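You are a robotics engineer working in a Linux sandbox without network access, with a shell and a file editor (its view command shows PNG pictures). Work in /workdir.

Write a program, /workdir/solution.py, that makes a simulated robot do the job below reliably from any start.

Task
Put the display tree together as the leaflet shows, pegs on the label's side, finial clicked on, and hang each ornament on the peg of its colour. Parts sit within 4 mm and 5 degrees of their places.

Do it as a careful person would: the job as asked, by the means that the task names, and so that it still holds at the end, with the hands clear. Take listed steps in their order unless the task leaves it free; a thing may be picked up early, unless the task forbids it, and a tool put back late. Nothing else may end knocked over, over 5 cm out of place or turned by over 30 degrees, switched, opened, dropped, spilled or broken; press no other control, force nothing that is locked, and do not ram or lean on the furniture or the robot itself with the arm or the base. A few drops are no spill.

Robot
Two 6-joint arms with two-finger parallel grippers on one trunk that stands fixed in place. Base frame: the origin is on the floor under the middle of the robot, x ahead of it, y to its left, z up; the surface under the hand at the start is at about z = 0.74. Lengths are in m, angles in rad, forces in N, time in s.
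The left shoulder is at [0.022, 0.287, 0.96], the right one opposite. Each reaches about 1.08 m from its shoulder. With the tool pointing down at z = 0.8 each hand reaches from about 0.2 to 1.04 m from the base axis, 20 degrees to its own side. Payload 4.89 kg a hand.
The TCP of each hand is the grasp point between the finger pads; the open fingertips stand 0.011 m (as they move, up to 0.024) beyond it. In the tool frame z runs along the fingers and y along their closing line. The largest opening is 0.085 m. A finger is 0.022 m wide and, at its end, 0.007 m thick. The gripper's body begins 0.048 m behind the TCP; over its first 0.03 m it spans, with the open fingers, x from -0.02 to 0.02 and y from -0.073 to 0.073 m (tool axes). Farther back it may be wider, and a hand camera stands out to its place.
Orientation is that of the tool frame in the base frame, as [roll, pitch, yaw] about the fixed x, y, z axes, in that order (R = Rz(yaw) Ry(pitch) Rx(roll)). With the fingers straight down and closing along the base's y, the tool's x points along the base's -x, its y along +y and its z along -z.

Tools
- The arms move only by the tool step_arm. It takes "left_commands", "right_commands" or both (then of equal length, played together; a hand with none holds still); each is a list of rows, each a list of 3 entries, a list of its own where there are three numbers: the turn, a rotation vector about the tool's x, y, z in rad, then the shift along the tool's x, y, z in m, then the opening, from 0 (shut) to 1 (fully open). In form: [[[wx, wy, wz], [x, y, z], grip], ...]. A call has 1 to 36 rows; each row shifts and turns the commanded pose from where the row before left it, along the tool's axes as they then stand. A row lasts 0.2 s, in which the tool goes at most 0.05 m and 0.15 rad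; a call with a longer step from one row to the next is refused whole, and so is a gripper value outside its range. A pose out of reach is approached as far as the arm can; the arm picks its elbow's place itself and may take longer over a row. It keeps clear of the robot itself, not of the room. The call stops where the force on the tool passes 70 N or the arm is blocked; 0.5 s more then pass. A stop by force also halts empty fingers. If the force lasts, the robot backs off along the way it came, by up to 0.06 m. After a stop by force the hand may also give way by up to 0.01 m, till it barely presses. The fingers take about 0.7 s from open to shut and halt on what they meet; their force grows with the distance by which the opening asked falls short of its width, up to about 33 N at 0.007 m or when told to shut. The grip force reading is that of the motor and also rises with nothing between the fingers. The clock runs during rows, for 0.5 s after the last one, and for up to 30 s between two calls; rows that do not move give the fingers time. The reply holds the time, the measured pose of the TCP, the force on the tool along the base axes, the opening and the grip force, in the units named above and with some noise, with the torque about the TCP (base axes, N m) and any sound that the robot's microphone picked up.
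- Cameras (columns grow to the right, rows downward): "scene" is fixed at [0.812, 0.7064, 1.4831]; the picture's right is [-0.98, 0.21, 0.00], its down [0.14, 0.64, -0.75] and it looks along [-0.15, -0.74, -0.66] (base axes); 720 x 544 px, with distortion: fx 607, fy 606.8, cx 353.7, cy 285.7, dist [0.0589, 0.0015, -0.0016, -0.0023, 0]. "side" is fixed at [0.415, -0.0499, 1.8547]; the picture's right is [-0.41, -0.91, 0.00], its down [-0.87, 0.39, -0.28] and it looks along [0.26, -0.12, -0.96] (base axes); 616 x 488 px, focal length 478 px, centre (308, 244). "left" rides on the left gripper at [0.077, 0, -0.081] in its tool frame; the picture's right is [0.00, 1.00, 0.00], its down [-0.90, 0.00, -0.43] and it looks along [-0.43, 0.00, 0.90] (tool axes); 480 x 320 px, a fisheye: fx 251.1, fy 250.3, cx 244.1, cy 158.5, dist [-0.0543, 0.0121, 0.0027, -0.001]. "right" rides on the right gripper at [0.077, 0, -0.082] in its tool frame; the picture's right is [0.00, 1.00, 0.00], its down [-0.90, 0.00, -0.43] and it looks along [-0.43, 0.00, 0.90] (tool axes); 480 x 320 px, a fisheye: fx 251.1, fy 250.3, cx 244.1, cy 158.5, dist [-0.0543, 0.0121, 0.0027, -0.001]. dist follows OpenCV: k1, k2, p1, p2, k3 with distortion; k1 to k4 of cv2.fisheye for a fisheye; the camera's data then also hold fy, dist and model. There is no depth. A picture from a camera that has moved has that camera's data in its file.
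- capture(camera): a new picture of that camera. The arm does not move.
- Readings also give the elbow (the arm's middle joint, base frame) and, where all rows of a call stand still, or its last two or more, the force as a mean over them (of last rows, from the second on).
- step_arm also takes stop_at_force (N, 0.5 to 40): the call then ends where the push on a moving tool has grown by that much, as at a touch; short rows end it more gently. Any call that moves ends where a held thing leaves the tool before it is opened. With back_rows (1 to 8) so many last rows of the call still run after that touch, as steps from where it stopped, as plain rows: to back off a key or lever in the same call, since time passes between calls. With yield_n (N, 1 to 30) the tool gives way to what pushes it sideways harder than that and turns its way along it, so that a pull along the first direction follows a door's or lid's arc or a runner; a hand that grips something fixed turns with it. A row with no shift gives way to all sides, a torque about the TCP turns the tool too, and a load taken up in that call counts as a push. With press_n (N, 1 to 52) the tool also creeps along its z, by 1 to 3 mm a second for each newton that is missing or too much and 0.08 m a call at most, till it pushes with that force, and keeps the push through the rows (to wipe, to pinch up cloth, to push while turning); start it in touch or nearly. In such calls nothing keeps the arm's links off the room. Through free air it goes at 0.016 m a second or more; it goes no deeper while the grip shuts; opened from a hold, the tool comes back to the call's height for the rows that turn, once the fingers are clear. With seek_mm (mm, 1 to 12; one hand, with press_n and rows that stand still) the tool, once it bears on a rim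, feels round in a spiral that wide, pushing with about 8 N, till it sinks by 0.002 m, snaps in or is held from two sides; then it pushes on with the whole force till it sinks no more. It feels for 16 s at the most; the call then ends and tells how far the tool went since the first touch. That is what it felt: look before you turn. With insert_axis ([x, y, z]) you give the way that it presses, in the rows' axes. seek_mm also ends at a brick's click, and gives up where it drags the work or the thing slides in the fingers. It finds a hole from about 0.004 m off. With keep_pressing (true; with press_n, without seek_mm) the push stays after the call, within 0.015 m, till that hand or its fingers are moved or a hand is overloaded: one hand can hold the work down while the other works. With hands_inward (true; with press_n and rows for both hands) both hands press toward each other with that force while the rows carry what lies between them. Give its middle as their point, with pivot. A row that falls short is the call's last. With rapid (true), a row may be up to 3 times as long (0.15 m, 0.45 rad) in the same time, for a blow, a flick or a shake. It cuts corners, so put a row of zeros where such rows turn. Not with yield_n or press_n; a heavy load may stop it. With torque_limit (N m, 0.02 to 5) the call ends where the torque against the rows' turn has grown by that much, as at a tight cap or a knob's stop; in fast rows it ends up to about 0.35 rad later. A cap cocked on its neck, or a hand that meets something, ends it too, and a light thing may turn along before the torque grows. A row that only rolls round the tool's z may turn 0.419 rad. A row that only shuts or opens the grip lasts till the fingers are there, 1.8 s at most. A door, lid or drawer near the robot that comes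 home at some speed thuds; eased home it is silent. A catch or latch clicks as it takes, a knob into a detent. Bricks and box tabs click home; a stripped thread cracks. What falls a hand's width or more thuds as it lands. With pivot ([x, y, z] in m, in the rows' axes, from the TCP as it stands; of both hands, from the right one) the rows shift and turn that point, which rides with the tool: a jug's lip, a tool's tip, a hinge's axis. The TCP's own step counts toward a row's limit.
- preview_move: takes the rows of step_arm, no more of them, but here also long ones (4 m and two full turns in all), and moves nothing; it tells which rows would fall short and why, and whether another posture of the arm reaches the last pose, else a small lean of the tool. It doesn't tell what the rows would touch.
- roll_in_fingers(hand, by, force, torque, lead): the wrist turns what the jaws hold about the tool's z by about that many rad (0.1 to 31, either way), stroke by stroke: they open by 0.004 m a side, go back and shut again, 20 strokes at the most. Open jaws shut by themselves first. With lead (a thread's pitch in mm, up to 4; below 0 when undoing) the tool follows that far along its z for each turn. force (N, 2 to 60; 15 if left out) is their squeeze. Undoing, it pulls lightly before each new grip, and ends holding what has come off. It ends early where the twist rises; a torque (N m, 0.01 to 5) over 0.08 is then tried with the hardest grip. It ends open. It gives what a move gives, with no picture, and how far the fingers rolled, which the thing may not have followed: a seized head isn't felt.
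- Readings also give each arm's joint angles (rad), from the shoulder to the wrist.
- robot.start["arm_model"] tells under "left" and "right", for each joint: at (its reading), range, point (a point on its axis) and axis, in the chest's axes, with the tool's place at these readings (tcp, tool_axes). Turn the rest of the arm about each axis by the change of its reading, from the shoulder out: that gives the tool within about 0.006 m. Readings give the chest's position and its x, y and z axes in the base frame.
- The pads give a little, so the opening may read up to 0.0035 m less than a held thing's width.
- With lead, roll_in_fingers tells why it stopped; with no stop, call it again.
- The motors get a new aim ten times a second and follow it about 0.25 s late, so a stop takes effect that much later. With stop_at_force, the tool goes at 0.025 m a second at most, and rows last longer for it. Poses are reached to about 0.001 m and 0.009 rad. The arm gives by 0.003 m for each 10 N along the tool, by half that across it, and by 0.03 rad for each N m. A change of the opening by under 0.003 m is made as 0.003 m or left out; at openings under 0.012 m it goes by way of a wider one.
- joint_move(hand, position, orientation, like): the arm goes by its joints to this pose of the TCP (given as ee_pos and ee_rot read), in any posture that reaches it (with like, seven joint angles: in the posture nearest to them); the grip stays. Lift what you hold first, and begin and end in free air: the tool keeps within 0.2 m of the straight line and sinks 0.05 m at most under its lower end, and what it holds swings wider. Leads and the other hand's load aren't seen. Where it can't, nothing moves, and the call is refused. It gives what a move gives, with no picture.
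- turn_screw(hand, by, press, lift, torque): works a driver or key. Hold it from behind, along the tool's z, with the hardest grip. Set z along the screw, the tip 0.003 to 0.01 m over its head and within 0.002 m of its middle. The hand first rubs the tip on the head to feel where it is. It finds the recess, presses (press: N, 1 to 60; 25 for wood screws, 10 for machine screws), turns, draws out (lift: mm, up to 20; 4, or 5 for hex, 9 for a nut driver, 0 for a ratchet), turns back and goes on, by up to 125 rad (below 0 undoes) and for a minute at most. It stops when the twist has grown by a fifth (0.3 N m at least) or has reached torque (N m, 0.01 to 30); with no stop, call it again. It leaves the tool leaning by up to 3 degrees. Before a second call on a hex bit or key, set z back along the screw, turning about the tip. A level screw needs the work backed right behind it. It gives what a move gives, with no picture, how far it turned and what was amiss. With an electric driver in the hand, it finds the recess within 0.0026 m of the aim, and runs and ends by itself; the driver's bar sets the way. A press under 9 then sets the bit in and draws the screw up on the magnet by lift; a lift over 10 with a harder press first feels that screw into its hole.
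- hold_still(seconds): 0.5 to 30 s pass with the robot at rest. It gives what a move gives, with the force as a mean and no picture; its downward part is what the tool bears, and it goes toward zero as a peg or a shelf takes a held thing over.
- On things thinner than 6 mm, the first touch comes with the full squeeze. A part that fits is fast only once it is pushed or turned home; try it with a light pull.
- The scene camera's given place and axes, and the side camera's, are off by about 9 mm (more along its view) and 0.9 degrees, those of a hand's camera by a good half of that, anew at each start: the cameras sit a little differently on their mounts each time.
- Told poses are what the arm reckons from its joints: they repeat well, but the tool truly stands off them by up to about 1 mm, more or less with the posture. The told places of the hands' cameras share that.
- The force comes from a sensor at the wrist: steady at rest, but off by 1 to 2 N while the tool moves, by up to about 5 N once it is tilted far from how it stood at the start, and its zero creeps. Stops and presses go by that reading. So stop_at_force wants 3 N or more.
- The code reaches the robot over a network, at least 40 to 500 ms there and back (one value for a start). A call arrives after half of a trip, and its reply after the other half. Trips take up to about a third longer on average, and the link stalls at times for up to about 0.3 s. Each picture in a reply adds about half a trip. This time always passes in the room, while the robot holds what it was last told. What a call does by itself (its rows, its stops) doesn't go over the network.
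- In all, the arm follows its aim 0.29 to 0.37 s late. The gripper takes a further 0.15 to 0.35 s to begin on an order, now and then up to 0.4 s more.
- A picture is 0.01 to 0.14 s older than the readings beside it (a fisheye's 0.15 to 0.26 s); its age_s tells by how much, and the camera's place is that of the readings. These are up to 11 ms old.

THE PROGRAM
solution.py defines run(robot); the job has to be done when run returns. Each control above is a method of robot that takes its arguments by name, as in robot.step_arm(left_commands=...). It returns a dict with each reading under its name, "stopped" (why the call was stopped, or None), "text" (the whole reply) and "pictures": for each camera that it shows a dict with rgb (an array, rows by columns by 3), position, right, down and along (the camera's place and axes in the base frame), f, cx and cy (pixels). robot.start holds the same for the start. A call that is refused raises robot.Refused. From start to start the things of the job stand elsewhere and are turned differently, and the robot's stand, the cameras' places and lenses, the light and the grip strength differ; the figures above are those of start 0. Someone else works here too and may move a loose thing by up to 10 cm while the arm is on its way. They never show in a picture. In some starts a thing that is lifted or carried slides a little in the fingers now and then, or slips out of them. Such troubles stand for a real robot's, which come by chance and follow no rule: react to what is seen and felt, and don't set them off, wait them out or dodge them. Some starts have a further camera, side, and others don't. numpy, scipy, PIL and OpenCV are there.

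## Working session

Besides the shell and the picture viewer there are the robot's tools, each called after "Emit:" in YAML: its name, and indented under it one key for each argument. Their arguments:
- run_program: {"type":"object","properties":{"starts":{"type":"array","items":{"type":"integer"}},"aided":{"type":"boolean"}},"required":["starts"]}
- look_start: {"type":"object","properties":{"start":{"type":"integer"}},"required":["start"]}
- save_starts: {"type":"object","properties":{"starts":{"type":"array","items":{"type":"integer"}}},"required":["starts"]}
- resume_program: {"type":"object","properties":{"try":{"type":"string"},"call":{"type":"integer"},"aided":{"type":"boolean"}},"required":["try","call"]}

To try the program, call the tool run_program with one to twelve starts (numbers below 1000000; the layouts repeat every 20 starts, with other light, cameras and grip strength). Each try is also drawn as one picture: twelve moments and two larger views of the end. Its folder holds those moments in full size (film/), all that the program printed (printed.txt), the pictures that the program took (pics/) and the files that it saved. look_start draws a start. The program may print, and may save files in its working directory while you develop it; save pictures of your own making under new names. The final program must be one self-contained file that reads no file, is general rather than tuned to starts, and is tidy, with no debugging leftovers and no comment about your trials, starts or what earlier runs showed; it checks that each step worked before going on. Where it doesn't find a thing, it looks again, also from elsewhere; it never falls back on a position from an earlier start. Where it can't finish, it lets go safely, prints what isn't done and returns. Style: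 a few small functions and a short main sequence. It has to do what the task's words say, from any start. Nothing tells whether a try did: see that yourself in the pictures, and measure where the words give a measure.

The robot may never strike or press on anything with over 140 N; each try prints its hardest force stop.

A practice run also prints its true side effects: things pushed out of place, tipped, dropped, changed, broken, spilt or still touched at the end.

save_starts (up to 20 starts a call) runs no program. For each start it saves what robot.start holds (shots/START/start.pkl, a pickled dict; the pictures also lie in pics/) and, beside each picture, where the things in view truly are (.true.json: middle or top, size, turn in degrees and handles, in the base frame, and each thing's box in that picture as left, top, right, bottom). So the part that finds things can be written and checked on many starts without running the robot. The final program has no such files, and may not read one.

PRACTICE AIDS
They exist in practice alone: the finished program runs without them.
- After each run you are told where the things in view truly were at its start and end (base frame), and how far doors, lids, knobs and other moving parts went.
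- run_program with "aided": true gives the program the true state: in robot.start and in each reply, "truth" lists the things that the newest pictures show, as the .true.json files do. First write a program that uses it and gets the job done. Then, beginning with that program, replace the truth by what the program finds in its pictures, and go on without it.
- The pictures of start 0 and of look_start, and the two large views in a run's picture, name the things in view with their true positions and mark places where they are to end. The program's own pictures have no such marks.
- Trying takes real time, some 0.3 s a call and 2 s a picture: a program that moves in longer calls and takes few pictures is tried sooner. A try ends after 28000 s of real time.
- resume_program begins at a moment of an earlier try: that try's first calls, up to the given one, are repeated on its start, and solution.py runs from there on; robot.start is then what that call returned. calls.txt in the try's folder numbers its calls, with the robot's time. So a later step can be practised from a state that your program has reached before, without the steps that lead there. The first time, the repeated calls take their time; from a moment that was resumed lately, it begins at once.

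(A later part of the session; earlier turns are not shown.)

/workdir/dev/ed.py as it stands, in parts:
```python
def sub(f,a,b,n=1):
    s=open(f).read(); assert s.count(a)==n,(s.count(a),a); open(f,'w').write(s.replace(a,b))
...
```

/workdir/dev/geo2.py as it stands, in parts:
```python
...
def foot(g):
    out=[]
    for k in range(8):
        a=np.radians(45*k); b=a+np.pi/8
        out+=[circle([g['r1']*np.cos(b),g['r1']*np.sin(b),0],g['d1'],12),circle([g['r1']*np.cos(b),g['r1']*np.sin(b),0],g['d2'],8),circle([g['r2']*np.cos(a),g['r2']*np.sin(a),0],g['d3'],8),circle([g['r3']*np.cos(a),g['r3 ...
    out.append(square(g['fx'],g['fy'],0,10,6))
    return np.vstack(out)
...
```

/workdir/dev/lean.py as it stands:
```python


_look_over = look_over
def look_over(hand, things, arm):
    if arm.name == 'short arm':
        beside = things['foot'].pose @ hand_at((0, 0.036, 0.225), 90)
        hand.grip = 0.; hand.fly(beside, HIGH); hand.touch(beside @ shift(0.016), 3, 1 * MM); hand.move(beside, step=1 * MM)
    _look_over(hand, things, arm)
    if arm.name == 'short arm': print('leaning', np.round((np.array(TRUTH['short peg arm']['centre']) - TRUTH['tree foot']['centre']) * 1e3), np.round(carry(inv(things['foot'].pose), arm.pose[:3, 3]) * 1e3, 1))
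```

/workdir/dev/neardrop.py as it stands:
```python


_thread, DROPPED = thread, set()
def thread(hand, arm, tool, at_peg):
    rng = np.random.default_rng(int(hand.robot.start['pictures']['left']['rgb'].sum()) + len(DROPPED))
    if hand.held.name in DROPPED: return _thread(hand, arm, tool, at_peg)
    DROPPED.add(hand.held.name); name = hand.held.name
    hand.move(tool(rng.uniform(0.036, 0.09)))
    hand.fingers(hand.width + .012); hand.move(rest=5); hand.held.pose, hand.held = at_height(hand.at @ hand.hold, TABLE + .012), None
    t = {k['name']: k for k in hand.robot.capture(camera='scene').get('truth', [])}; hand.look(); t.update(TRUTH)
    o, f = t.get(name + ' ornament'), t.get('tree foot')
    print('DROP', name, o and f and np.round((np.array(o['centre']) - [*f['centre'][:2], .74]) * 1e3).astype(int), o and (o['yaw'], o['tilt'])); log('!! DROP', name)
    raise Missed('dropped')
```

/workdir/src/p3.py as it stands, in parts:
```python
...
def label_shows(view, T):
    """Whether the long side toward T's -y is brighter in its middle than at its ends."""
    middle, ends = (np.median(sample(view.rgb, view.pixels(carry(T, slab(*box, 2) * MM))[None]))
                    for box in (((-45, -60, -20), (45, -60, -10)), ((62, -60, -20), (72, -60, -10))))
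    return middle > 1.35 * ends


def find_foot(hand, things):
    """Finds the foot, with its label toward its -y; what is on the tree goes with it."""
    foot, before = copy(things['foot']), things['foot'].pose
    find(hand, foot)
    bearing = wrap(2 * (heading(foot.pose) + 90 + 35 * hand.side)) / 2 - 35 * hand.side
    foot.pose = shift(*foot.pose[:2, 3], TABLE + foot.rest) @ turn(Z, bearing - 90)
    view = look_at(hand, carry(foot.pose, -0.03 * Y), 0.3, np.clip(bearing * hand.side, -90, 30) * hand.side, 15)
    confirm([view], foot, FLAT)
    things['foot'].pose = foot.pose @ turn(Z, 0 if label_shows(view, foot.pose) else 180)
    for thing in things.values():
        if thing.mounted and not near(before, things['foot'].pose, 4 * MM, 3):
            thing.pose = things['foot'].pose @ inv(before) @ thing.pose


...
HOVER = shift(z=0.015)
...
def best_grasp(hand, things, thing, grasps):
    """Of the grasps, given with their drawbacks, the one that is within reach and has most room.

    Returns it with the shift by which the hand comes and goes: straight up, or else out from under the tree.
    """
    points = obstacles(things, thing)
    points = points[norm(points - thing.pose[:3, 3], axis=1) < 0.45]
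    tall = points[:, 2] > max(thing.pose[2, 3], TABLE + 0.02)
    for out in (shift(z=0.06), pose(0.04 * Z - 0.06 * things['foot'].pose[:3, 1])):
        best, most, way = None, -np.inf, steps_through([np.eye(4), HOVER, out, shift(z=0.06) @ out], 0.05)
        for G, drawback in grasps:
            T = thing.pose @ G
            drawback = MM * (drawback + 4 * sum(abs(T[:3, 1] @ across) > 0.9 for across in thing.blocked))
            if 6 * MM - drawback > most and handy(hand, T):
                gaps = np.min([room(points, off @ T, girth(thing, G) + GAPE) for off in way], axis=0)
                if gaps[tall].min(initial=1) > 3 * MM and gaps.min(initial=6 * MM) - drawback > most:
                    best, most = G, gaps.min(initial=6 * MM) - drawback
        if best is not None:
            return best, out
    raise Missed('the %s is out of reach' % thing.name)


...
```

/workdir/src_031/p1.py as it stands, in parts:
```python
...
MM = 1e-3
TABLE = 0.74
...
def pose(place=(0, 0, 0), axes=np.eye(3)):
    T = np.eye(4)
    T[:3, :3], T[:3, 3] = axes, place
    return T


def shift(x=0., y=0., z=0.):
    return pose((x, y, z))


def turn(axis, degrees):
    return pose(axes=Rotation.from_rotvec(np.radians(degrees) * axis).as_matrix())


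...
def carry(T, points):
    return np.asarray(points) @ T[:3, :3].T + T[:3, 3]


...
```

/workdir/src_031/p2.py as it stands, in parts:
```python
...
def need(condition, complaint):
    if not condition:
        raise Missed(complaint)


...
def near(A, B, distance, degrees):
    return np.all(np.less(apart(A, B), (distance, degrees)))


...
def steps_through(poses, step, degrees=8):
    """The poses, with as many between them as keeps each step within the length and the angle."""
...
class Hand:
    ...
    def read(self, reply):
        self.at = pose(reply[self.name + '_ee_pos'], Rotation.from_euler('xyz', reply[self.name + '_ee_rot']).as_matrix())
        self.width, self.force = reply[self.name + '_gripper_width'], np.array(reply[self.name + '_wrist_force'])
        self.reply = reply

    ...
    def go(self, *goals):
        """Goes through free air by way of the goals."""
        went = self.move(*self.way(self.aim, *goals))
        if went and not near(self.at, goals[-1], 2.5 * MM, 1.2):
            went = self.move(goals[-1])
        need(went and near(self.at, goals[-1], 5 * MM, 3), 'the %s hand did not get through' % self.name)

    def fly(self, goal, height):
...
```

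```bash
cd /workdir && cat dev/ed.py && python3 - <<'E'
exec(open('dev/ed.py').read())
sub(p3,'''    """Finds the foot, with its label toward its -y; what is on the tree goes with it."""''','''    """Finds the foot, with its label toward its -y; once an arm is on the tree it keeps its sense, and the parts go with it."""''')
sub(p3,'''    things['foot'].pose = foot.pose @ turn(Z, 0 if label_shows(view, foot.pose) else 180)
''','''    facing = near(before, foot.pose, np.inf, 90) if things['long arm'].mounted else label_shows(view, foot.pose)
    things['foot'].pose = foot.pose @ turn(Z, 0 if facing else 180)
''')
sub(p3,'''    tall = points[:, 2] > max(thing.pose[2, 3], TABLE + 0.02)
    for out in (shift(z=0.06), pose(0.04 * Z - 0.06 * things['foot'].pose[:3, 1])):
        best, most, way = None, -np.inf, steps_through([np.eye(4), HOVER, out, shift(z=0.06) @ out], 0.05)
        for G, drawback in grasps:
''','''    tall, roof = points[:, 2] > max(thing.pose[2, 3], TABLE + 0.02), KDTree(points[points[:, 2] > TABLE + 0.06, :2])
    for out in (shift(z=0.06), pose(0.04 * Z - 0.07 * things['foot'].pose[:3, 1])):
        best, most, way = None, -np.inf, steps_through([np.eye(4), HOVER, out, shift(z=0.06) @ out], 0.05)
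        for G, drawback in grasps if roof.query(carry(out @ thing.pose, thing.body)[:, :2])[0].min() > 8 * MM else ():
''')
E
python3 -c "
from scipy.spatial import KDTree; import numpy as np
print(KDTree(np.zeros((0,2))).query(np.ones((3,2))))"; cat dev/t_gr.py | head -40
```

```text
def sub(f,a,b,n=1):
    s=open(f).read(); assert s.count(a)==n,(s.count(a),a); open(f,'w').write(s.replace(a,b))
p1,p2,p3=['/workdir/src/p%d.py'%k for k in (1,2,3)]
(array([inf, inf, inf]), array([0, 0, 0]))
import glob,re,sys,collections
import numpy as np
from scipy.spatial.transform import Rotation as R
S=collections.defaultdict(list)
for d in sorted(sum((glob.glob('runs/%s*_start*'%p) for p in sys.argv[1:]),[])):
    try: L=[l for l in open(d+'/log.txt') if not l.startswith('      ')]
    except: continue
    for i in range(1,len(L)-2):
        m=re.match(r' *\d+ r \[(\S+) (\S+) (\S+)\|(\S+) (\S+) (\S+)\] off  F \[(.*?)\] w (\S+)',L[i]); p=re.match(r' *\d+ r \[(\S+) (\S+) (\S+)\|.*off \(.*?\] w (\S+)',L[i-1])
        if m and p and float(m[3])<790 and float(p[4])>float(m[8])+4 and float(p[4])<80:
            z=R.from_euler('ZYX',[float(m[k]) for k in (4,5,6)],degrees=True).as_matrix()
            lean=int(round(-np.degrees(np.arcsin(z[2,0]))/12)*12); kind='ring' if float(p[4])>70 else 'disc'
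            bad=[l.strip() for l in L[i+1:i+3] if l.startswith('!!')]
            S[kind,lean].append((float(m[8]),eval('['+m[7]+']')[2],float(m[3])-float(p[3]),bad,d))
for k,v in sorted(S.items()):
    print(k,len(v),'Fz med %.1f max %.1f'%(np.median([a[1] for a in v]),max(a[1] for a in v)),'rise med %.1f'%np.median([a[2] for a in v]),'bad',[(a[4][5:],a[0],a[3][0][3:22]) for a in v if a[3] and 'DROP' not in a[3][0]])
```

```bash
cd /workdir && ./build.sh src/p1.py src/p2.py src/p3.py dev/hooks.py dev/neardrop.py
```

```text
1332 solution.py
```

Emit:
run_program:
  starts: [108,111,114]
  aided: true

```text
start 108: the program ran to its end; ended at 1464 s after 654 calls; force stops 0; side effects: none; picture: runs/034_start108/film.png
truly, at the start (base frame, m): tree foot middle [0.784, -0.123, 0.755], turned 2.0 degrees; stepped mast middle [0.669, 0.167, 0.755], turned -90.0 degrees; red ornament middle [0.56, -0.43, 0.749], turned -96.0 degrees; orange ornament middle [0.641, -0.468, 0.749], turned 91.0 degrees; yellow ornament middle [0.568, -0.35, 0.749], turned -92.0 degrees; green ornament middle [0.668, -0.321, 0.749], turned -98.0 degrees; long peg arm middle [0.585, 0.139, 0.753], turned -90.0 degrees; blue ornament middle [0.576, -0.271, 0.749], turned -97.0 degrees; purple ornament middle [0.552, -0.509, 0.749], turned -92.0 degrees; pink ornament middle [0.744, -0.471, 0.748], turned 114.0 degrees; short peg arm middle [0.511, 0.139, 0.753], turned -90.0 degrees; gold finial middle [0.668, 0.009, 0.761], turned 90.0 degrees; stick tray middle [0.588, 0.139, 0.744], turned -90.0 degrees; ornament tray middle [0.616, -0.396, 0.744], turned -96.0 degrees
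truly, at the end (base frame, m): tree foot middle [0.784, -0.123, 0.755], turned 2.0 degrees; stepped mast middle [0.784, -0.123, 0.86], turned -178.0 degrees; red ornament middle [0.656, -0.156, 0.833], turned 8.0 degrees; orange ornament middle [0.738, -0.21, 0.759], turned 5.0 degrees; yellow ornament middle [0.832, -0.189, 0.768], turned 5.0 degrees; green ornament middle [0.911, -0.141, 0.744], turned 10.0 degrees; long peg arm middle [0.784, -0.139, 0.861], turned 2.0 degrees; blue ornament middle [0.691, -0.167, 0.762], turned 18.0 degrees; purple ornament middle [0.785, -0.152, 0.924], turned 11.0 degrees; pink ornament middle [0.871, -0.147, 0.922], turned -4.0 degrees; short peg arm middle [0.785, -0.139, 0.951], turned 3.0 degrees; gold finial middle [0.784, -0.124, 0.975], turned 89.0 degrees; fabric paint caddy middle [0.525, 0.47, 0.753], turned -90.0 degrees; yellow fabric paint middle [0.61, 0.4, 0.779], turned -60.0 degrees; pink fabric paint middle [0.61, 0.465, 0.779], turned -75.0 degrees; orange fabric paint middle [0.61, 0.53, 0.779], turned -90.0 degrees
DROP green [127 -18   4] (10.0, 0)
Trying again: dropped
Trying again: the green is out of reach
Trying again: the green is out of reach
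Trying again: the green is out of reach
Trying again: the green is out of reach
Trying again: the green is out of reach
DROP yellow [ 47 -63  31] (4.0, 60)
Trying again: dropped
Trying again: the yellow is out of reach
Trying again: the yellow is out of reach
Trying again: the yellow is out of reach
Trying again: the yellow is out of reach
Trying again: the yellow is out of reach
DROP orange [-35 -66  32] (2.0, 63)
Trying again: dropped
Trying again: the orange is no longer there
Trying again: the orange is out of reach
Trying again: the orange is no longer there
Trying again: the orange is out of reach
Trying again: the orange is no longer there
DROP red [-125  -91    9] (-20.0, 13)
Trying again: dropped
DROP pink [  82 -122    4] (139.0, 0)
Trying again: dropped
DROP purple [ 26 -96  21] (-14.0, 30)
Trying again: dropped
Trying again: the purple is no longer there
Trying again: the purple is no longer there
DROP blue [-93 -44  22] (19.0, 60)
Trying again: dropped
Trying again: the blue is out of reach
Trying again: the blue is out of reach
Trying again: the blue is out of reach
Trying again: the blue is out of reach
Trying again: the blue is out of reach
Trying again: the green is out of reach
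Trying again: the green is out of reach
Trying again: the green is out of reach
Trying again: the green is out of reach
Trying again: the green is out of reach
Trying again: the green is out of reach
Trying again: the blue is out of reach
Trying again: the blue is out of reach
Trying again: the blue is out of reach
Trying again: the blue is out of reach
Trying again: the blue is out of reach
Trying again: the blue is out of reach
Not on the tree: green, yellow, orange, blue

start 111: the program ran to its end; ended at 1891 s after 867 calls; force stops 0; side effects: none; picture: runs/034_start111/film.png
truly, at the start (base frame, m): tree foot middle [0.788, -0.038, 0.755], turned 3.0 degrees; stepped mast middle [0.732, 0.238, 0.755], turned -89.0 degrees; red ornament middle [0.624, -0.389, 0.749], turned -75.0 degrees; orange ornament middle [0.703, -0.313, 0.749], turned -167.0 degrees; yellow ornament middle [0.603, -0.311, 0.749], turned -71.0 degrees; green ornament middle [0.721, -0.208, 0.75], turned -58.0 degrees; long peg arm middle [0.649, 0.209, 0.753], turned -89.0 degrees; blue ornament middle [0.583, -0.234, 0.749], turned -76.0 degrees; purple ornament middle [0.644, -0.465, 0.749], turned -71.0 degrees; pink ornament middle [0.739, -0.449, 0.749], turned -62.0 degrees; short peg arm middle [0.575, 0.207, 0.753], turned -89.0 degrees; gold finial middle [0.723, 0.066, 0.761], turned -17.0 degrees; stick tray middle [0.652, 0.209, 0.744], turned -89.0 degrees; ornament tray middle [0.664, -0.336, 0.744], turned -75.0 degrees; yellow fabric paint middle [0.66, 0.45, 0.779], turned -60.0 degrees
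truly, at the end (base frame, m): tree foot middle [0.744, -0.04, 0.755], turned 3.0 degrees; stepped mast middle [0.744, -0.041, 0.86], turned -177.0 degrees; red ornament middle [0.62, -0.016, 0.744], turned 8.0 degrees; orange ornament middle [0.701, -0.071, 0.837], turned 5.0 degrees; yellow ornament middle [0.787, -0.067, 0.832], turned 3.0 degrees; green ornament middle [0.873, -0.061, 0.827], turned 3.0 degrees; long peg arm middle [0.744, -0.056, 0.861], turned 3.0 degrees; blue ornament middle [0.66, -0.073, 0.922], turned 179.0 degrees; purple ornament middle [0.746, -0.068, 0.924], turned 5.0 degrees; pink ornament middle [0.841, -0.053, 0.76], turned -31.0 degrees; short peg arm middle [0.745, -0.056, 0.951], turned 2.0 degrees; gold finial middle [0.744, -0.041, 0.975], turned -17.0 degrees; fabric paint caddy middle [0.575, 0.52, 0.753], turned -90.0 degrees
DROP green [124 -40   4] (8.0, 0)
Trying again: dropped
DROP yellow [ 43 -30  34] (1.0, 0)
Trying again: dropped
DROP orange [-40 -41  34] (-1.0, 0)
Trying again: dropped
DROP red [-124   24    4] (8.0, 0)
Trying again: dropped
Trying again: the red is out of reach
Trying again: the red is out of reach
Trying again: the red is out of reach
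Trying again: the red is out of reach
Trying again: the red is out of reach
Trying again: the long arm is askew
Trying again: the long arm is askew
Trying again: the long arm is askew
Trying again: the long arm is askew
Trying again: the long arm is askew
Trying again: the long arm is askew
DROP pink [ 97 -13  20] (-31.0, 59)
Trying again: dropped
Trying again: the pink is not to be seen
Trying again: the pink is not to be seen
Trying again: the pink is not to be seen
Trying again: the pink is not to be seen
Trying again: the pink is not to be seen
DROP purple [ 10 -33  34] (-25.0, 0)
Trying again: dropped
Trying again: the purple is out of reach
Trying again: the purple is no longer there
DROP blue [-115  -25    9] (153.0, 173)
Trying again: dropped
Trying again: the red is out of reach
Trying again: the red is out of reach
Trying again: the red is out of reach
Trying again: the red is out of reach
Trying again: the red is out of reach
Trying again: the red is out of reach
Trying again: the pink is not to be seen
Trying again: the pink is not to be seen
Trying again: the pink is not to be seen
Trying again: the pink is not to be seen
Trying again: the pink is not to be seen
Trying again: the pink is not to be seen
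Not on the tree: red, pink

start 114: the program ran to its end; ended at 2121 s after 1011 calls; force stops 0; side effects: none; picture: runs/034_start114/film.png
truly, at the start (base frame, m): tree foot middle [0.735, -0.054, 0.755], turned 178.0 degrees; stepped mast middle [0.7, 0.254, 0.755], turned -90.0 degrees; red ornament middle [0.563, -0.365, 0.749], turned -90.0 degrees; orange ornament middle [0.667, -0.459, 0.75], turned -151.0 degrees; yellow ornament middle [0.563, -0.284, 0.749], turned -86.0 degrees; green ornament middle [0.688, -0.198, 0.75], turned -79.0 degrees; long peg arm middle [0.616, 0.225, 0.753], turned -90.0 degrees; blue ornament middle [0.563, -0.205, 0.749], turned -91.0 degrees; purple ornament middle [0.563, -0.444, 0.749], turned -86.0 degrees; pink ornament middle [0.758, -0.31, 0.744], turned 1.0 degrees; short peg arm middle [0.542, 0.225, 0.753], turned -90.0 degrees; gold finial middle [0.772, 0.067, 0.756], turned 133.0 degrees; ornament tray middle [0.615, -0.325, 0.744], turned -90.0 degrees; stick tray middle [0.62, 0.225, 0.744], turned -90.0 degrees; yellow fabric paint middle [0.61, 0.45, 0.779], turned -60.0 degrees
truly, at the end (base frame, m): tree foot middle [0.672, -0.026, 0.755], turned 1.0 degrees; stepped mast middle [0.672, -0.026, 0.86], turned -89.0 degrees; red ornament middle [0.545, -0.055, 0.827], turned 1.0 degrees; orange ornament middle [0.631, -0.054, 0.832], turned 1.0 degrees; yellow ornament middle [0.716, -0.093, 0.768], turned 1.0 degrees; green ornament middle [0.789, -0.029, 0.744], turned 10.0 degrees; long peg arm middle [0.673, -0.042, 0.861], turned 1.0 degrees; blue ornament middle [0.556, -0.036, 0.744], turned -14.0 degrees; purple ornament middle [0.733, -0.158, 0.76],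 turned 148.0 degrees; pink ornament middle [0.758, -0.051, 0.922], turned 178.0 degrees; short peg arm middle [0.673, -0.041, 0.951], turned 1.0 degrees; gold finial middle [0.672, -0.026, 0.975], turned 134.0 degrees; fabric paint caddy middle [0.525, 0.52, 0.753], turned -90.0 degrees; yellow fabric paint middle [0.61, 0.45, 0.779], turned -60.0 degrees; pink fabric paint middle [0.61, 0.515, 0.779], turned -75.0 degrees
DROP green [116  -4   4] (10.0, 0)
Trying again: dropped
Trying again: the green is out of reach
Trying again: the green is out of reach
Trying again: the green is out of reach
Trying again: the green is out of reach
Trying again: the green is out of reach
DROP yellow [ 45 -64  31] (1.0, 60)
Trying again: dropped
Trying again: the yellow is out of reach
Trying again: the yellow is out of reach
Trying again: the yellow is out of reach
Trying again: the yellow is out of reach
Trying again: the yellow is out of reach
DROP orange [-41 -42  34] (4.0, 0)
Trying again: dropped
DROP red [-128  -46    4] (9.0, 0)
Trying again: dropped
Trying again: the long arm is askew
Trying again: the long arm is askew
Trying again: the long arm is askew
Trying again: the long arm is askew
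Trying again: the long arm is askew
Trying again: the long arm is askew
Trying again: the pink is no longer there
DROP pink [117 -42  12] (-142.0, 165)
Trying again: dropped
Trying again: the right hand did not get through
DROP purple [  61 -132   20] (148.0, 90)
Trying again: dropped
Trying again: the purple is not to be seen
Trying again: the purple is not to be seen
Trying again: the purple is not to be seen
Trying again: the purple is not to be seen
Trying again: the purple is not to be seen
DROP blue [-116  -10    4] (-14.0, 180)
Trying again: dropped
Trying again: the blue is not to be seen
Trying again: the blue is not to be seen
Trying again: the blue is not to be seen
Trying again: the blue is not to be seen
Trying again: the blue is not to be seen
Trying again: the green is out of reach
Trying again: the green is out of reach
Trying again: the green is out of reach
Trying again: the green is out of reach
Trying again: the green is out of reach
Trying again: the green is out of reach
Trying again: the purple is not to be seen
Trying again: the purple is not to be seen
Trying again: the purple is not to be seen
Trying again: the purple is not to be seen
Trying again: the purple is not to be seen
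Trying again: the purple is not to be seen
Not on the tree: green, yellow, purple, blue
```

```bash
cd /workdir && ./build.sh src/p1.py src/p2.py src/p3.py dev/hooks.py dev/lean.py
```

```text
1328 solution.py
```

Emit:
run_program:
  starts: [109,104,112,105]
  aided: true

```text
start 109: the program ran to its end; ended at 943 s after 371 calls; force stops 0; side effects: none; picture: runs/035_start109/film.png
truly, at the start (base frame, m): tree foot middle [0.764, -0.154, 0.755], turned -90.0 degrees; stepped mast middle [0.68, 0.147, 0.755], turned -88.0 degrees; red ornament middle [0.565, -0.476, 0.749], turned -87.0 degrees; orange ornament middle [0.685, -0.426, 0.749], turned -106.0 degrees; yellow ornament middle [0.56, -0.395, 0.749], turned -83.0 degrees; green ornament middle [0.655, -0.351, 0.749], turned -89.0 degrees; long peg arm middle [0.598, 0.116, 0.753], turned -88.0 degrees; blue ornament middle [0.556, -0.316, 0.749], turned -88.0 degrees; purple ornament middle [0.57, -0.555, 0.749], turned -83.0 degrees; pink ornament middle [0.701, -0.528, 0.749], turned -149.0 degrees; short peg arm middle [0.524, 0.113, 0.753], turned -88.0 degrees; gold finial middle [0.767, -0.02, 0.756], turned -70.0 degrees; ornament tray middle [0.615, -0.433, 0.744], turned -87.0 degrees; stick tray middle [0.601, 0.116, 0.744], turned -88.0 degrees; yellow fabric paint middle [0.61, 0.35, 0.779], turned -60.0 degrees; pink fabric paint middle [0.61, 0.415, 0.779], turned -75.0 degrees
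truly, at the end (base frame, m): tree foot middle [0.676, -0.137, 0.755], turned 1.0 degrees; stepped mast middle [0.676, -0.138, 0.86], turned -179.0 degrees; red ornament middle [0.547, -0.166, 0.834], turned 6.0 degrees; orange ornament middle [0.633, -0.165, 0.834], turned 1.0 degrees; yellow ornament middle [0.72, -0.166, 0.834], turned 7.0 degrees; green ornament middle [0.806, -0.164, 0.834], turned 5.0 degrees; long peg arm middle [0.676, -0.153, 0.861], turned 1.0 degrees; blue ornament middle [0.59, -0.169, 0.923], turned -9.0 degrees; purple ornament middle [0.676, -0.165, 0.923], turned 1.0 degrees; pink ornament middle [0.762, -0.165, 0.923], turned 1.0 degrees; short peg arm middle [0.676, -0.154, 0.951], turned 1.0 degrees; gold finial middle [0.676, -0.138, 0.975], turned -69.0 degrees; fabric paint caddy middle [0.525, 0.42, 0.753], turned -90.0 degrees; pink fabric paint middle [0.61, 0.415, 0.779], turned -75.0 degrees; orange fabric paint middle [0.61, 0.48, 0.779], turned -90.0 degrees; yellow fabric paint middle [0.61, 0.35, 0.779], turned -60.0 degrees
leaning [  0. -17. 196.] [  0.3  -2.6 189.1]
The tree is done.

start 104: the program ran to its end; ended at 978 s after 389 calls; force stops 0; side effects: none; picture: runs/035_start104/film.png
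truly, at the start (base frame, m): tree foot middle [0.868, -0.103, 0.755], turned -91.0 degrees; stepped mast middle [0.804, 0.197, 0.755], turned -89.0 degrees; red ornament middle [0.653, -0.443, 0.749], turned -87.0 degrees; orange ornament middle [0.756, -0.512, 0.749], turned 178.0 degrees; yellow ornament middle [0.649, -0.362, 0.749], turned -83.0 degrees; green ornament middle [0.736, -0.286, 0.749], turned 40.0 degrees; long peg arm middle [0.721, 0.168, 0.753], turned -89.0 degrees; blue ornament middle [0.645, -0.283, 0.749], turned -88.0 degrees; purple ornament middle [0.657, -0.522, 0.749], turned -83.0 degrees; pink ornament middle [0.844, -0.47, 0.748], turned 120.0 degrees; short peg arm middle [0.647, 0.167, 0.753], turned -89.0 degrees; gold finial middle [0.758, -0.044, 0.756], turned 166.0 degrees; stick tray middle [0.724, 0.168, 0.744], turned -89.0 degrees; ornament tray middle [0.703, -0.4, 0.744], turned -87.0 degrees
truly, at the end (base frame, m): tree foot middle [0.772, -0.085, 0.755], turned -1.0 degrees; stepped mast middle [0.772, -0.086, 0.86], turned 179.0 degrees; red ornament middle [0.643, -0.112, 0.834], turned 7.0 degrees; orange ornament middle [0.729, -0.114, 0.834], turned 8.0 degrees; yellow ornament middle [0.815, -0.114, 0.833], turned -1.0 degrees; green ornament middle [0.901, -0.114, 0.833], turned 0.0 degrees; long peg arm middle [0.772, -0.101, 0.861], turned -1.0 degrees; blue ornament middle [0.685, -0.113, 0.923], turned -9.0 degrees; purple ornament middle [0.771, -0.111, 0.923], turned 0.0 degrees; pink ornament middle [0.857, -0.114, 0.923], turned -1.0 degrees; short peg arm middle [0.771, -0.101, 0.951], turned -1.0 degrees; gold finial middle [0.772, -0.086, 0.975], turned 167.0 degrees
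leaning [ -1. -19. 196.] [ -0.   -5.2 189.8]
The tree is done.

start 112: the program ran to its end; ended at 1097 s after 379 calls; force stops 0; side effects: none; picture: runs/035_start112/film.png
truly, at the start (base frame, m): tree foot middle [0.733, -0.077, 0.755], turned 179.0 degrees; stepped mast middle [0.661, 0.232, 0.755], turned -94.0 degrees; red ornament middle [0.492, -0.382, 0.749], turned -96.0 degrees; orange ornament middle [0.593, -0.352, 0.749], turned -99.0 degrees; yellow ornament middle [0.5, -0.301, 0.749], turned -92.0 degrees; green ornament middle [0.618, -0.253, 0.749], turned 143.0 degrees; long peg arm middle [0.576, 0.209, 0.753], turned -93.0 degrees; blue ornament middle [0.508, -0.223, 0.749], turned -97.0 degrees; purple ornament middle [0.485, -0.461, 0.749], turned -92.0 degrees; pink ornament middle [0.709, -0.406, 0.744], turned -163.0 degrees; short peg arm middle [0.502, 0.213, 0.753], turned -93.0 degrees; gold finial middle [0.716, -0.186, 0.756], turned -90.0 degrees; ornament tray middle [0.548, -0.347, 0.744], turned -96.0 degrees; stick tray middle [0.58, 0.209, 0.744], turned -93.0 degrees; yellow fabric paint middle [0.56, 0.45, 0.779], turned -60.0 degrees
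truly, at the end (base frame, m): tree foot middle [0.664, -0.054, 0.755], turned -2.0 degrees; stepped mast middle [0.664, -0.054, 0.86], turned -92.0 degrees; red ornament middle [0.534, -0.077, 0.834], turned 5.0 degrees; orange ornament middle [0.62, -0.081, 0.834], turned -3.0 degrees; yellow ornament middle [0.706, -0.083, 0.834], turned -2.0 degrees; green ornament middle [0.792, -0.086, 0.833], turned -3.0 degrees; long peg arm middle [0.663, -0.07, 0.861], turned -2.0 degrees; blue ornament middle [0.577, -0.079, 0.924], turned -1.0 degrees; purple ornament middle [0.663, -0.081, 0.924], turned 2.0 degrees; pink ornament middle [0.749, -0.085, 0.923], turned -10.0 degrees; short peg arm middle [0.663, -0.07, 0.951], turned -2.0 degrees; gold finial middle [0.664, -0.054, 0.975], turned -90.0 degrees; yellow fabric paint middle [0.56, 0.45, 0.779], turned -60.0 degrees; fabric paint caddy middle [0.475, 0.52, 0.753], turned -90.0 degrees; pink fabric paint middle [0.56, 0.515, 0.779], turned -75.0 degrees; ornament tray middle [0.549, -0.347, 0.744], turned -96.0 degrees
leaning [ -1. -19. 196.] [-1.000e-01 -6.200e+00  1.898e+02]
The tree is done.

start 105: the program ran to its end; ended at 1082 s after 417 calls; force stops 0; side effects: none; picture: runs/035_start105/film.png
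truly, at the start (base frame, m): tree foot middle [0.935, -0.055, 0.755], turned -97.0 degrees; stepped mast middle [0.805, 0.188, 0.755], turned -89.0 degrees; red ornament middle [0.663, -0.415, 0.749], turned -90.0 degrees; orange ornament middle [0.752, -0.343, 0.749], turned 66.0 degrees; yellow ornament middle [0.663, -0.334, 0.749], turned -86.0 degrees; green ornament middle [0.858, -0.457, 0.744], turned -168.0 degrees; long peg arm middle [0.722, 0.159, 0.753], turned -89.0 degrees; blue ornament middle [0.663, -0.255, 0.749], turned -91.0 degrees; purple ornament middle [0.663, -0.494, 0.749], turned -86.0 degrees; pink ornament middle [0.852, -0.278, 0.748], turned 118.0 degrees; short peg arm middle [0.648, 0.158, 0.753], turned -89.0 degrees; gold finial middle [0.775, -0.124, 0.756], turned -179.0 degrees; stick tray middle [0.726, 0.159, 0.744], turned -89.0 degrees; ornament tray middle [0.715, -0.375, 0.744], turned -90.0 degrees; yellow fabric paint middle [0.71, 0.4, 0.779], turned -60.0 degrees; pink fabric paint middle [0.71, 0.465, 0.779], turned -75.0 degrees
truly, at the end (base frame, m): tree foot middle [0.772, -0.099, 0.755], turned 1.0 degrees; stepped mast middle [0.772, -0.099, 0.86], turned -89.0 degrees; red ornament middle [0.643, -0.13, 0.833], turned 11.0 degrees; orange ornament middle [0.729, -0.127, 0.834], turned 11.0 degrees; yellow ornament middle [0.815, -0.126, 0.834], turned 9.0 degrees; green ornament middle [0.901, -0.124, 0.834], turned 1.0 degrees; long peg arm middle [0.772, -0.115, 0.861], turned 1.0 degrees; blue ornament middle [0.686, -0.129, 0.923], turned -9.0 degrees; purple ornament middle [0.772, -0.127, 0.923], turned 5.0 degrees; pink ornament middle [0.858, -0.126, 0.923], turned 2.0 degrees; short peg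 arm middle [0.772, -0.115, 0.951], turned 1.0 degrees; gold finial middle [0.772, -0.1, 0.975], turned -179.0 degrees
Trying again: the left hand did not get through
Trying again: the left hand did not get through
leaning [  0. -20. 196.] [ 1.000e-01 -4.300e+00  1.886e+02]
The tree is done.
```

```bash
cd /workdir && python3 dev/verdict.py 035; grep -n -B7 -A8 "did not get through" runs/035_start105/log.txt | cut -c1-330 | head -70
```

```text
035_start104 OK  mast 1.0mm y0 t0 | long 0.6mm y0 t0 | short 0.9mm y0 t2 | finial 1.0mm y0 t0 [26, 28, 29, 29, 27, 26, 29] thuds 0 slips 0
035_start105 OK  mast 0.0mm y0 t0 | long 0.6mm y0 t0 | short 0.6mm y0 t2 | finial 1.0mm y0 t0 [27, 27, 27, 28, 28, 27, 28] thuds 0 slips 2
035_start109 OK  mast 1.0mm y0 t0 | long 0.6mm y0 t0 | short 1.5mm y0 t1 | finial 1.0mm y0 t0 [29, 29, 27, 26, 29, 27, 30] thuds 0 slips 0
035_start112 OK  mast 0.0mm y0 t0 | long 0.7mm y0 t0 | short 0.7mm y0 t0 | finial 0.0mm y0 t0 [27, 27, 28, 27, 28, 27, 28] thuds 0 slips 0
400-  647 l [663.9 183.6 830.7|-89.0 -45.0 -179.9] off (0.4 0.3 0.4|0.1 0.0 -0.1) F [-1.9, 2.7, 4.6] w 38.4 roll 82
401-      fit v66 short arm [663.8 157.9 760.4|-89.1 0.3 0.2] moved (-0.7 -0.9 0.3|0.1 0.3 -0.1) q 1.00 TRUE [0.648, 0.158, 0.753] yaw -89.0 tilt 0 z [0.745, 0.761]
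402-  651 l [662.9 184.2 785.6|-89.0 -45.0 -179.9] off (0.1 0.4 0.8|0.0 0.3 -0.2) F [-2.4, 3.2, 4.2] w 38.4 roll 82
403-      fit v67 short arm [663.8 157.3 760.3|-89.2 0.3 0.2] moved (0.6 0.0 -0.2|0.0 -0.0 -0.1) q 0.97 TRUE [0.648, 0.158, 0.753] yaw -89.0 tilt 0 z [0.745, 0.761]
404-  653 l [662.9 183.0 770.5|-89.0 -45.0 -179.9] off (0.6 0.5 1.2|0.1 0.3 -0.3) F [-2.7, 2.9, 4.5] w 38.4 roll 82
405-  656 l [662.9 183.1 770.6|-89.0 -45.1 180.0] off  F [-2.9, 3.0, 5.9] w 27.9 roll 82
406-  657 l [663.3 184.0 830.2|-89.0 -45.0 -180.0] off (-0.3 0.1 0.7|0.0 0.3 -0.3) F [-2.0, 2.9, 3.4] w 0.0 roll 82 stopped in row 5 (left hand): the held thing left the tool; the commanded pose is now the measured one
407:!! the left hand did not get through
408-  659 l [663.3 184.0 830.1|-89.0 -45.0 -179.9] off  F [-2.2, 2.9, 3.5] w 0.0 roll 82
409-  662 l [663.4 184.0 830.1|-89.0 -45.0 -179.9] off  F [-2.0, 2.9, 3.5] w 45.1 roll 82
410-  663 l [663.0 205.8 881.9|-89.0 -45.0 -179.9] off (-0.1 -0.1 -0.8|0.1 0.0 0.0) F [-2.6, 2.5, 2.7] w 45.6 roll 79
411-  669 l [742.8 -99.5 1026.2|179.9 20.1 -179.9] off (0.3 0.2 -0.5|0.1 -0.1 0.1) F [0.5, -0.2, 1.3] w 85.3 roll 30
412-  675 l [771.5 -70.8 1026.6|90.0 20.1 180.0] off (0.6 -0.2 -1.0|-0.0 -0.1 -0.0) F [-0.9, 1.3, 2.8] w 85.3 roll -68
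413-      fit v69 foot [772.0 -100.1 769.5|0.6 -0.0 -0.1] moved (0.5 0.4 0.1|0.1 -0.0 -0.3) q 0.58 TRUE [0.772, -0.099, 0.755] yaw 1.0 tilt 0 z [0.74, 0.77]
414-      fit v69 mast [771.1 -98.4 852.3|123.7 -88.7 -123.5] moved (-0.3 -0.6 -1.3|-0.3 0.8 -0.5) q 0.18 TRUE [0.772, -0.1, 0.86] yaw -89.0 tilt 0 z [0.748, 0.971]
415-      fit v69 mast [771.5 -98.9 852.5|81.2 -88.7 -80.8] moved (-0.0 -1.1 0.4|-0.1 0.2 -0.3) q 0.33 TRUE [0.772, -0.1, 0.86] yaw -89.0 tilt 0 z [0.748, 0.971]
--
428-  688 l [658.7 193.2 830.0|-84.6 -44.9 180.0] off (-1.0 -0.3 -0.4|-0.1 0.0 -0.0) F [-2.3, 2.8, 4.2] w 38.4 roll 87
429-      fit v71 short arm [659.8 166.0 760.2|-84.7 0.2 0.2] moved (-0.8 -1.2 0.4|0.1 0.2 -0.1) q 0.96 TRUE [0.645, 0.165, 0.753] yaw -85.0 tilt 0 z [0.745, 0.761]
430-  692 l [658.3 193.6 785.1|-84.6 -44.9 180.0] off (-1.0 -1.1 0.1|-0.1 0.2 -0.2) F [-2.4, 2.9, 4.3] w 38.4 roll 87
431-      fit v72 short arm [659.9 165.7 760.3|-84.8 0.2 0.3] moved (0.4 0.0 0.1|0.1 -0.0 -0.0) q 0.95 TRUE [0.645, 0.165, 0.753] yaw -85.0 tilt 0 z [0.745, 0.761]
432-  694 l [658.0 193.0 770.0|-84.6 -44.9 180.0] off (-0.9 -0.7 0.3|-0.1 0.1 -0.3) F [-2.4, 3.1, 4.5] w 38.4 roll 87
433-  697 l [658.0 193.0 770.2|-84.6 -44.9 180.0] off  F [-2.3, 3.3, 4.2] w 27.9 roll 87
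434-  698 l [657.4 193.5 830.0|-85.0 -44.9 -179.6] off (-1.3 -0.1 -0.1|0.0 0.1 0.0) F [-2.5, 2.5, 3.9] w 0.0 roll 87 stopped in row 5 (left hand): the held thing left the tool; the commanded pose is now the measured one
435:!! the left hand did not get through
436-  700 l [657.6 193.5 830.2|-85.1 -44.9 -179.5] off  F [-2.5, 2.6, 4.0] w 0.0 roll 87
437-  702 l [657.6 193.5 830.2|-85.1 -44.9 -179.5] off  F [-2.7, 2.4, 4.2] w 44.7 roll 87
438-  704 l [655.1 214.0 881.3|-85.1 -44.9 -179.5] off (0.4 0.3 0.4|0.1 0.0 0.0) F [-2.3, 2.9, 3.8] w 44.7 roll 83
439-  710 l [743.7 -99.8 1025.6|179.9 20.0 179.9] off (0.2 -0.2 0.4|-0.1 0.0 0.1) F [0.2, 0.0, 1.1] w 84.8 roll 30
440-  716 l [771.9 -71.5 1025.2|90.2 20.1 -179.7] off (0.4 -0.3 0.7|0.3 -0.1 -0.2) F [-1.1, 1.6, 2.0] w 84.8 roll -68
441-      fit v74 foot [771.7 -100.5 769.6|0.5 -0.0 -0.0] moved (-0.4 -0.3 0.1|0.1 -0.0 -0.1) q 0.58 TRUE [0.772, -0.099, 0.755] yaw 1.0 tilt 0 z [0.74, 0.77]
442-      fit v74 mast [771.6 -98.2 852.3|134.5 -88.7 -134.3] moved (-0.3 0.0 -2.2|-0.2 0.6 -0.6) q 0.16 TRUE [0.772, -0.1, 0.86] yaw -89.0 tilt 0 z [0.748, 0.971]
443-      fit v74 mast [771.7 -99.8 852.5|87.6 -89.1 -87.2] moved (-0.1 -1.6 -0.1|-0.1 0.1 -0.7) q 0.35 TRUE [0.772, -0.1, 0.86] yaw -89.0 tilt 0 z [0.748, 0.971]
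```

```bash
cd /workdir && python3 - <<'E'
exec(open('dev/ed.py').read())
sub(p2,'''        need(went and near(self.at, goals[-1], 5 * MM, 3), 'the %s hand did not get through' % self.name)
''','''        need(went and near(self.at, goals[-1], 5 * MM, 3), self.reply['stopped'] or 'the %s hand fell short' % self.name)
''')
E
./build.sh src/p1.py src/p2.py src/p3.py; awk 'length>120' solution.py | wc -l; awk 'length>130{print FILENAME": "FNR": "length}' solution.py; python3 -m pyflakes solution.py 2>&1 | head; python3 - <<'E'
import ast,re
s=open('/workdir/solution.py').read(); t=ast.parse(s)
names=[n.name for n in ast.walk(t) if isinstance(n,(ast.FunctionDef,ast.ClassDef))]+[x.id for n in t.body if isinstance(n,ast.Assign) for tg in n.targets for x in ast.walk(tg) if isinstance(x,ast.Name)]
print([n for n in names if len(re.findall(r'\b'+n+r'\b',s))<2])
print(sorted([(n.end_lineno-n.lineno+1,n.name) for n in ast.walk(t) if isinstance(n,ast.FunctionDef)])[-12:])
E
```

```text
1253 solution.py
32
solution.py: 212: 134
solution.py: 217: 133
solution.py: 228: 138
solution.py: 768: 131
solution.py: 827: 135
solution.py: 840: 134
solution.py: 844: 131
solution.py: 1241: 132
python3.13: No module named pyflakes
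['run']
[(16, 'take'), (16, 'thread'), (18, 'attempt'), (18, 'click_finial'), (18, 'hang'), (19, 'check_hold'), (20, 'best_grasp'), (21, 'close_in'), (23, 'move_foot'), (25, 'foot_route'), (26, 'make_things'), (33, 'spot')]
```

```bash
cd /workdir && cp -r src src_035 && for f in src/p1.py src/p2.py src/p3.py; do awk 'length>120{print FILENAME":"FNR": "$0}' $f; done
```

```text
src/p1.py:123:     return np.vstack([line((-105, -9, 10), (-105, 9, 10), 1)] + [line((-104, y, 10), (-80, y, 10), 2) for y in (-10, 10)])
src/p1.py:136:     front = np.vstack([circle((p, -14, -8), 6.25, v=Z) for p in pegs] + [line((3 - half, -14, -16), (half - 3, -14, -16), 5)])
src/p1.py:145:     return np.vstack([circle(0 * X, 24, 64), tube(circle(RING / MM, 7.85, 20), 2.1, eye)] + detail * int(norm(eye) < 220))
src/p1.py:162:     ends = (((-10.5, 42.6, -23), (-10.5, 42.6, 8)), ((-8, 42.6, 11.2), (8, 42.6, 11.2)), ((-8, 42.6, -26.1), (6, 42.6, -26.1)),
src/p1.py:184:     Its origin lies `rest` mm over the table. Its paint shows at a share `cover` of the points `on`, and not at those `off`.
src/p1.py:212:     paints = {name: (hue, 13 if hue < 60 or hue > 340 else 24, (0.45 if hue < 60 else 0.22, 9), bright) for name, hue in HUES.items()}
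src/p1.py:216:         Thing('foot', foot_outline, 30, black, frame(72, 52, 0, 3), None, [slab((-85, -60, 0), (85, 60, 0))], range(0, 180, 5)),
src/p1.py:217:         Thing('mast', mast_outline, 15, brown, mast_ends, round_mast, [slab((-105, -10, -10), (118, 10, 10), 10)], all_round, 20, 1),
src/p1.py:220:         Thing('leaflet', leaflet_outline, 0, white, line((-210, 10, 20), (210, 10, 20)), line((-210, -15, 0), (210, -15, 0)),
src/p1.py:228:         things.append(Thing(name, tray_outline(165, half), 9, wood, frame(162, half - 3, 0, 4), frame(153, half - 12, 0, 4), rim, across))
src/p1.py:231:         things.append(Thing(name, ornament_outline, 12, paint, circle(middle, 21.5, 48), None, body, range(0, 360, 10), 48))
src/p1.py:323:     within = [np.clip(np.minimum(c - low, high - c) / 0.1 + 0.5, 0, 1) for c, (low, high) in ((s, saturation), (v, brightness))]
src/p1.py:373:         along = (view.pixels(carry(poses[0], points + 1e-4 * directions)) - view.pixels(carry(poses[0], points))) @ [1j, 1]
src/p1.py:391:     return best_of(fit(views, thing, T, doubt, SCATTER[k]) for k in likeliest(views, thing, T @ twist(SCATTER * doubt * UNITS)))
src/p1.py:402:     fingers = search(views, Thing('fingers', fingers_outline), np.array([*map(pose, offsets)]), (2, 2, 2, 0.3, 0.3, 0.3))[0]
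src/p2.py:63:         self.at = pose(reply[self.name + '_ee_pos'], Rotation.from_euler('xyz', reply[self.name + '_ee_rot']).as_matrix())
src/p2.py:121:         need(went and near(self.at, goals[-1], 5 * MM, 3), self.reply['stopped'] or 'the %s hand fell short' % self.name)
src/p2.py:151:     return np.vstack([carry(thing.pose, thing.body) for thing in things.values() if thing.pose is not None and thing not in skip])
src/p3.py:31:     return min(HUES, key=lambda name: np.hypot(wrap(HUES[name] - hue), 100 * (SATURATIONS[name] - np.median(saturation))))
src/p3.py:93:     """Finds the foot, with its label toward its -y; once an arm is on the tree it keeps its sense, and the parts go with it."""
src/p3.py:176:     doubt = np.array((4, 4, 1.5, 1, 1, 3) if thing.name in STICKS else (4, 4, 4, 3, 3, 5 if thing.name in HUES else 0.1))
src/p3.py:203:         if other.name in (*HUES, 'finial') and other is not thing and not other.mounted and near(other.pose, thing.pose, 0.2, 999):
src/p3.py:262:         gaps = [KDTree(points).query(load)[0].min(), load[:, 2].min() - TABLE] + [room(points, tool, hand.width).min() for tool in way]
src/p3.py:275:     """The turns, with their drawbacks, that let the held thing be taken well; the finial may have to lie down before it can stand."""
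src/p3.py:277:         return [(turn(Z, degrees), 5 * k) for k, degrees in enumerate([-90] if hand.held.name in STICKS else [180, 120, -120])]
src/p3.py:279:     return [(turn(Z, -90 * k), 5 * k) for k in range(4)] + [(turn(X, -87) @ turn(Z, degrees - across), 99) for degrees in (0, 180)]
src/p3.py:340:     rim = places[..., None] + np.exp(1j * np.radians(headings))[..., None] * (frame(85, 60, 0, 10)[:, :2] @ [MM, 1j * MM])
src/p3.py:341:     gaps = distance_transform_edt(free)[(rim.real / cell).astype(int), ((rim.imag + 0.7) / cell).astype(int)].min(-1) * cell
src/p3.py:474:     """Sees from two sides how the mast stands. Returns the pose of a part at that height on it, turned like the foot."""
src/p3.py:612:     """Presses the finial down with the end of one shut finger, as upright as the hand reaches, till it is heard to click."""
src/p3.py:676:     steps = [(survey, right), (survey, left), (clear_finial, left, 'finial'), (stand_mast, left, 'mast'), (move_foot, left, 'foot')]
src/p3.py:679:     steps += [(click_finial, left, 'finial')] + [(look_over, right, arm) for arm in PEGS] + [(plumb_mast, right, 'short arm')]
```

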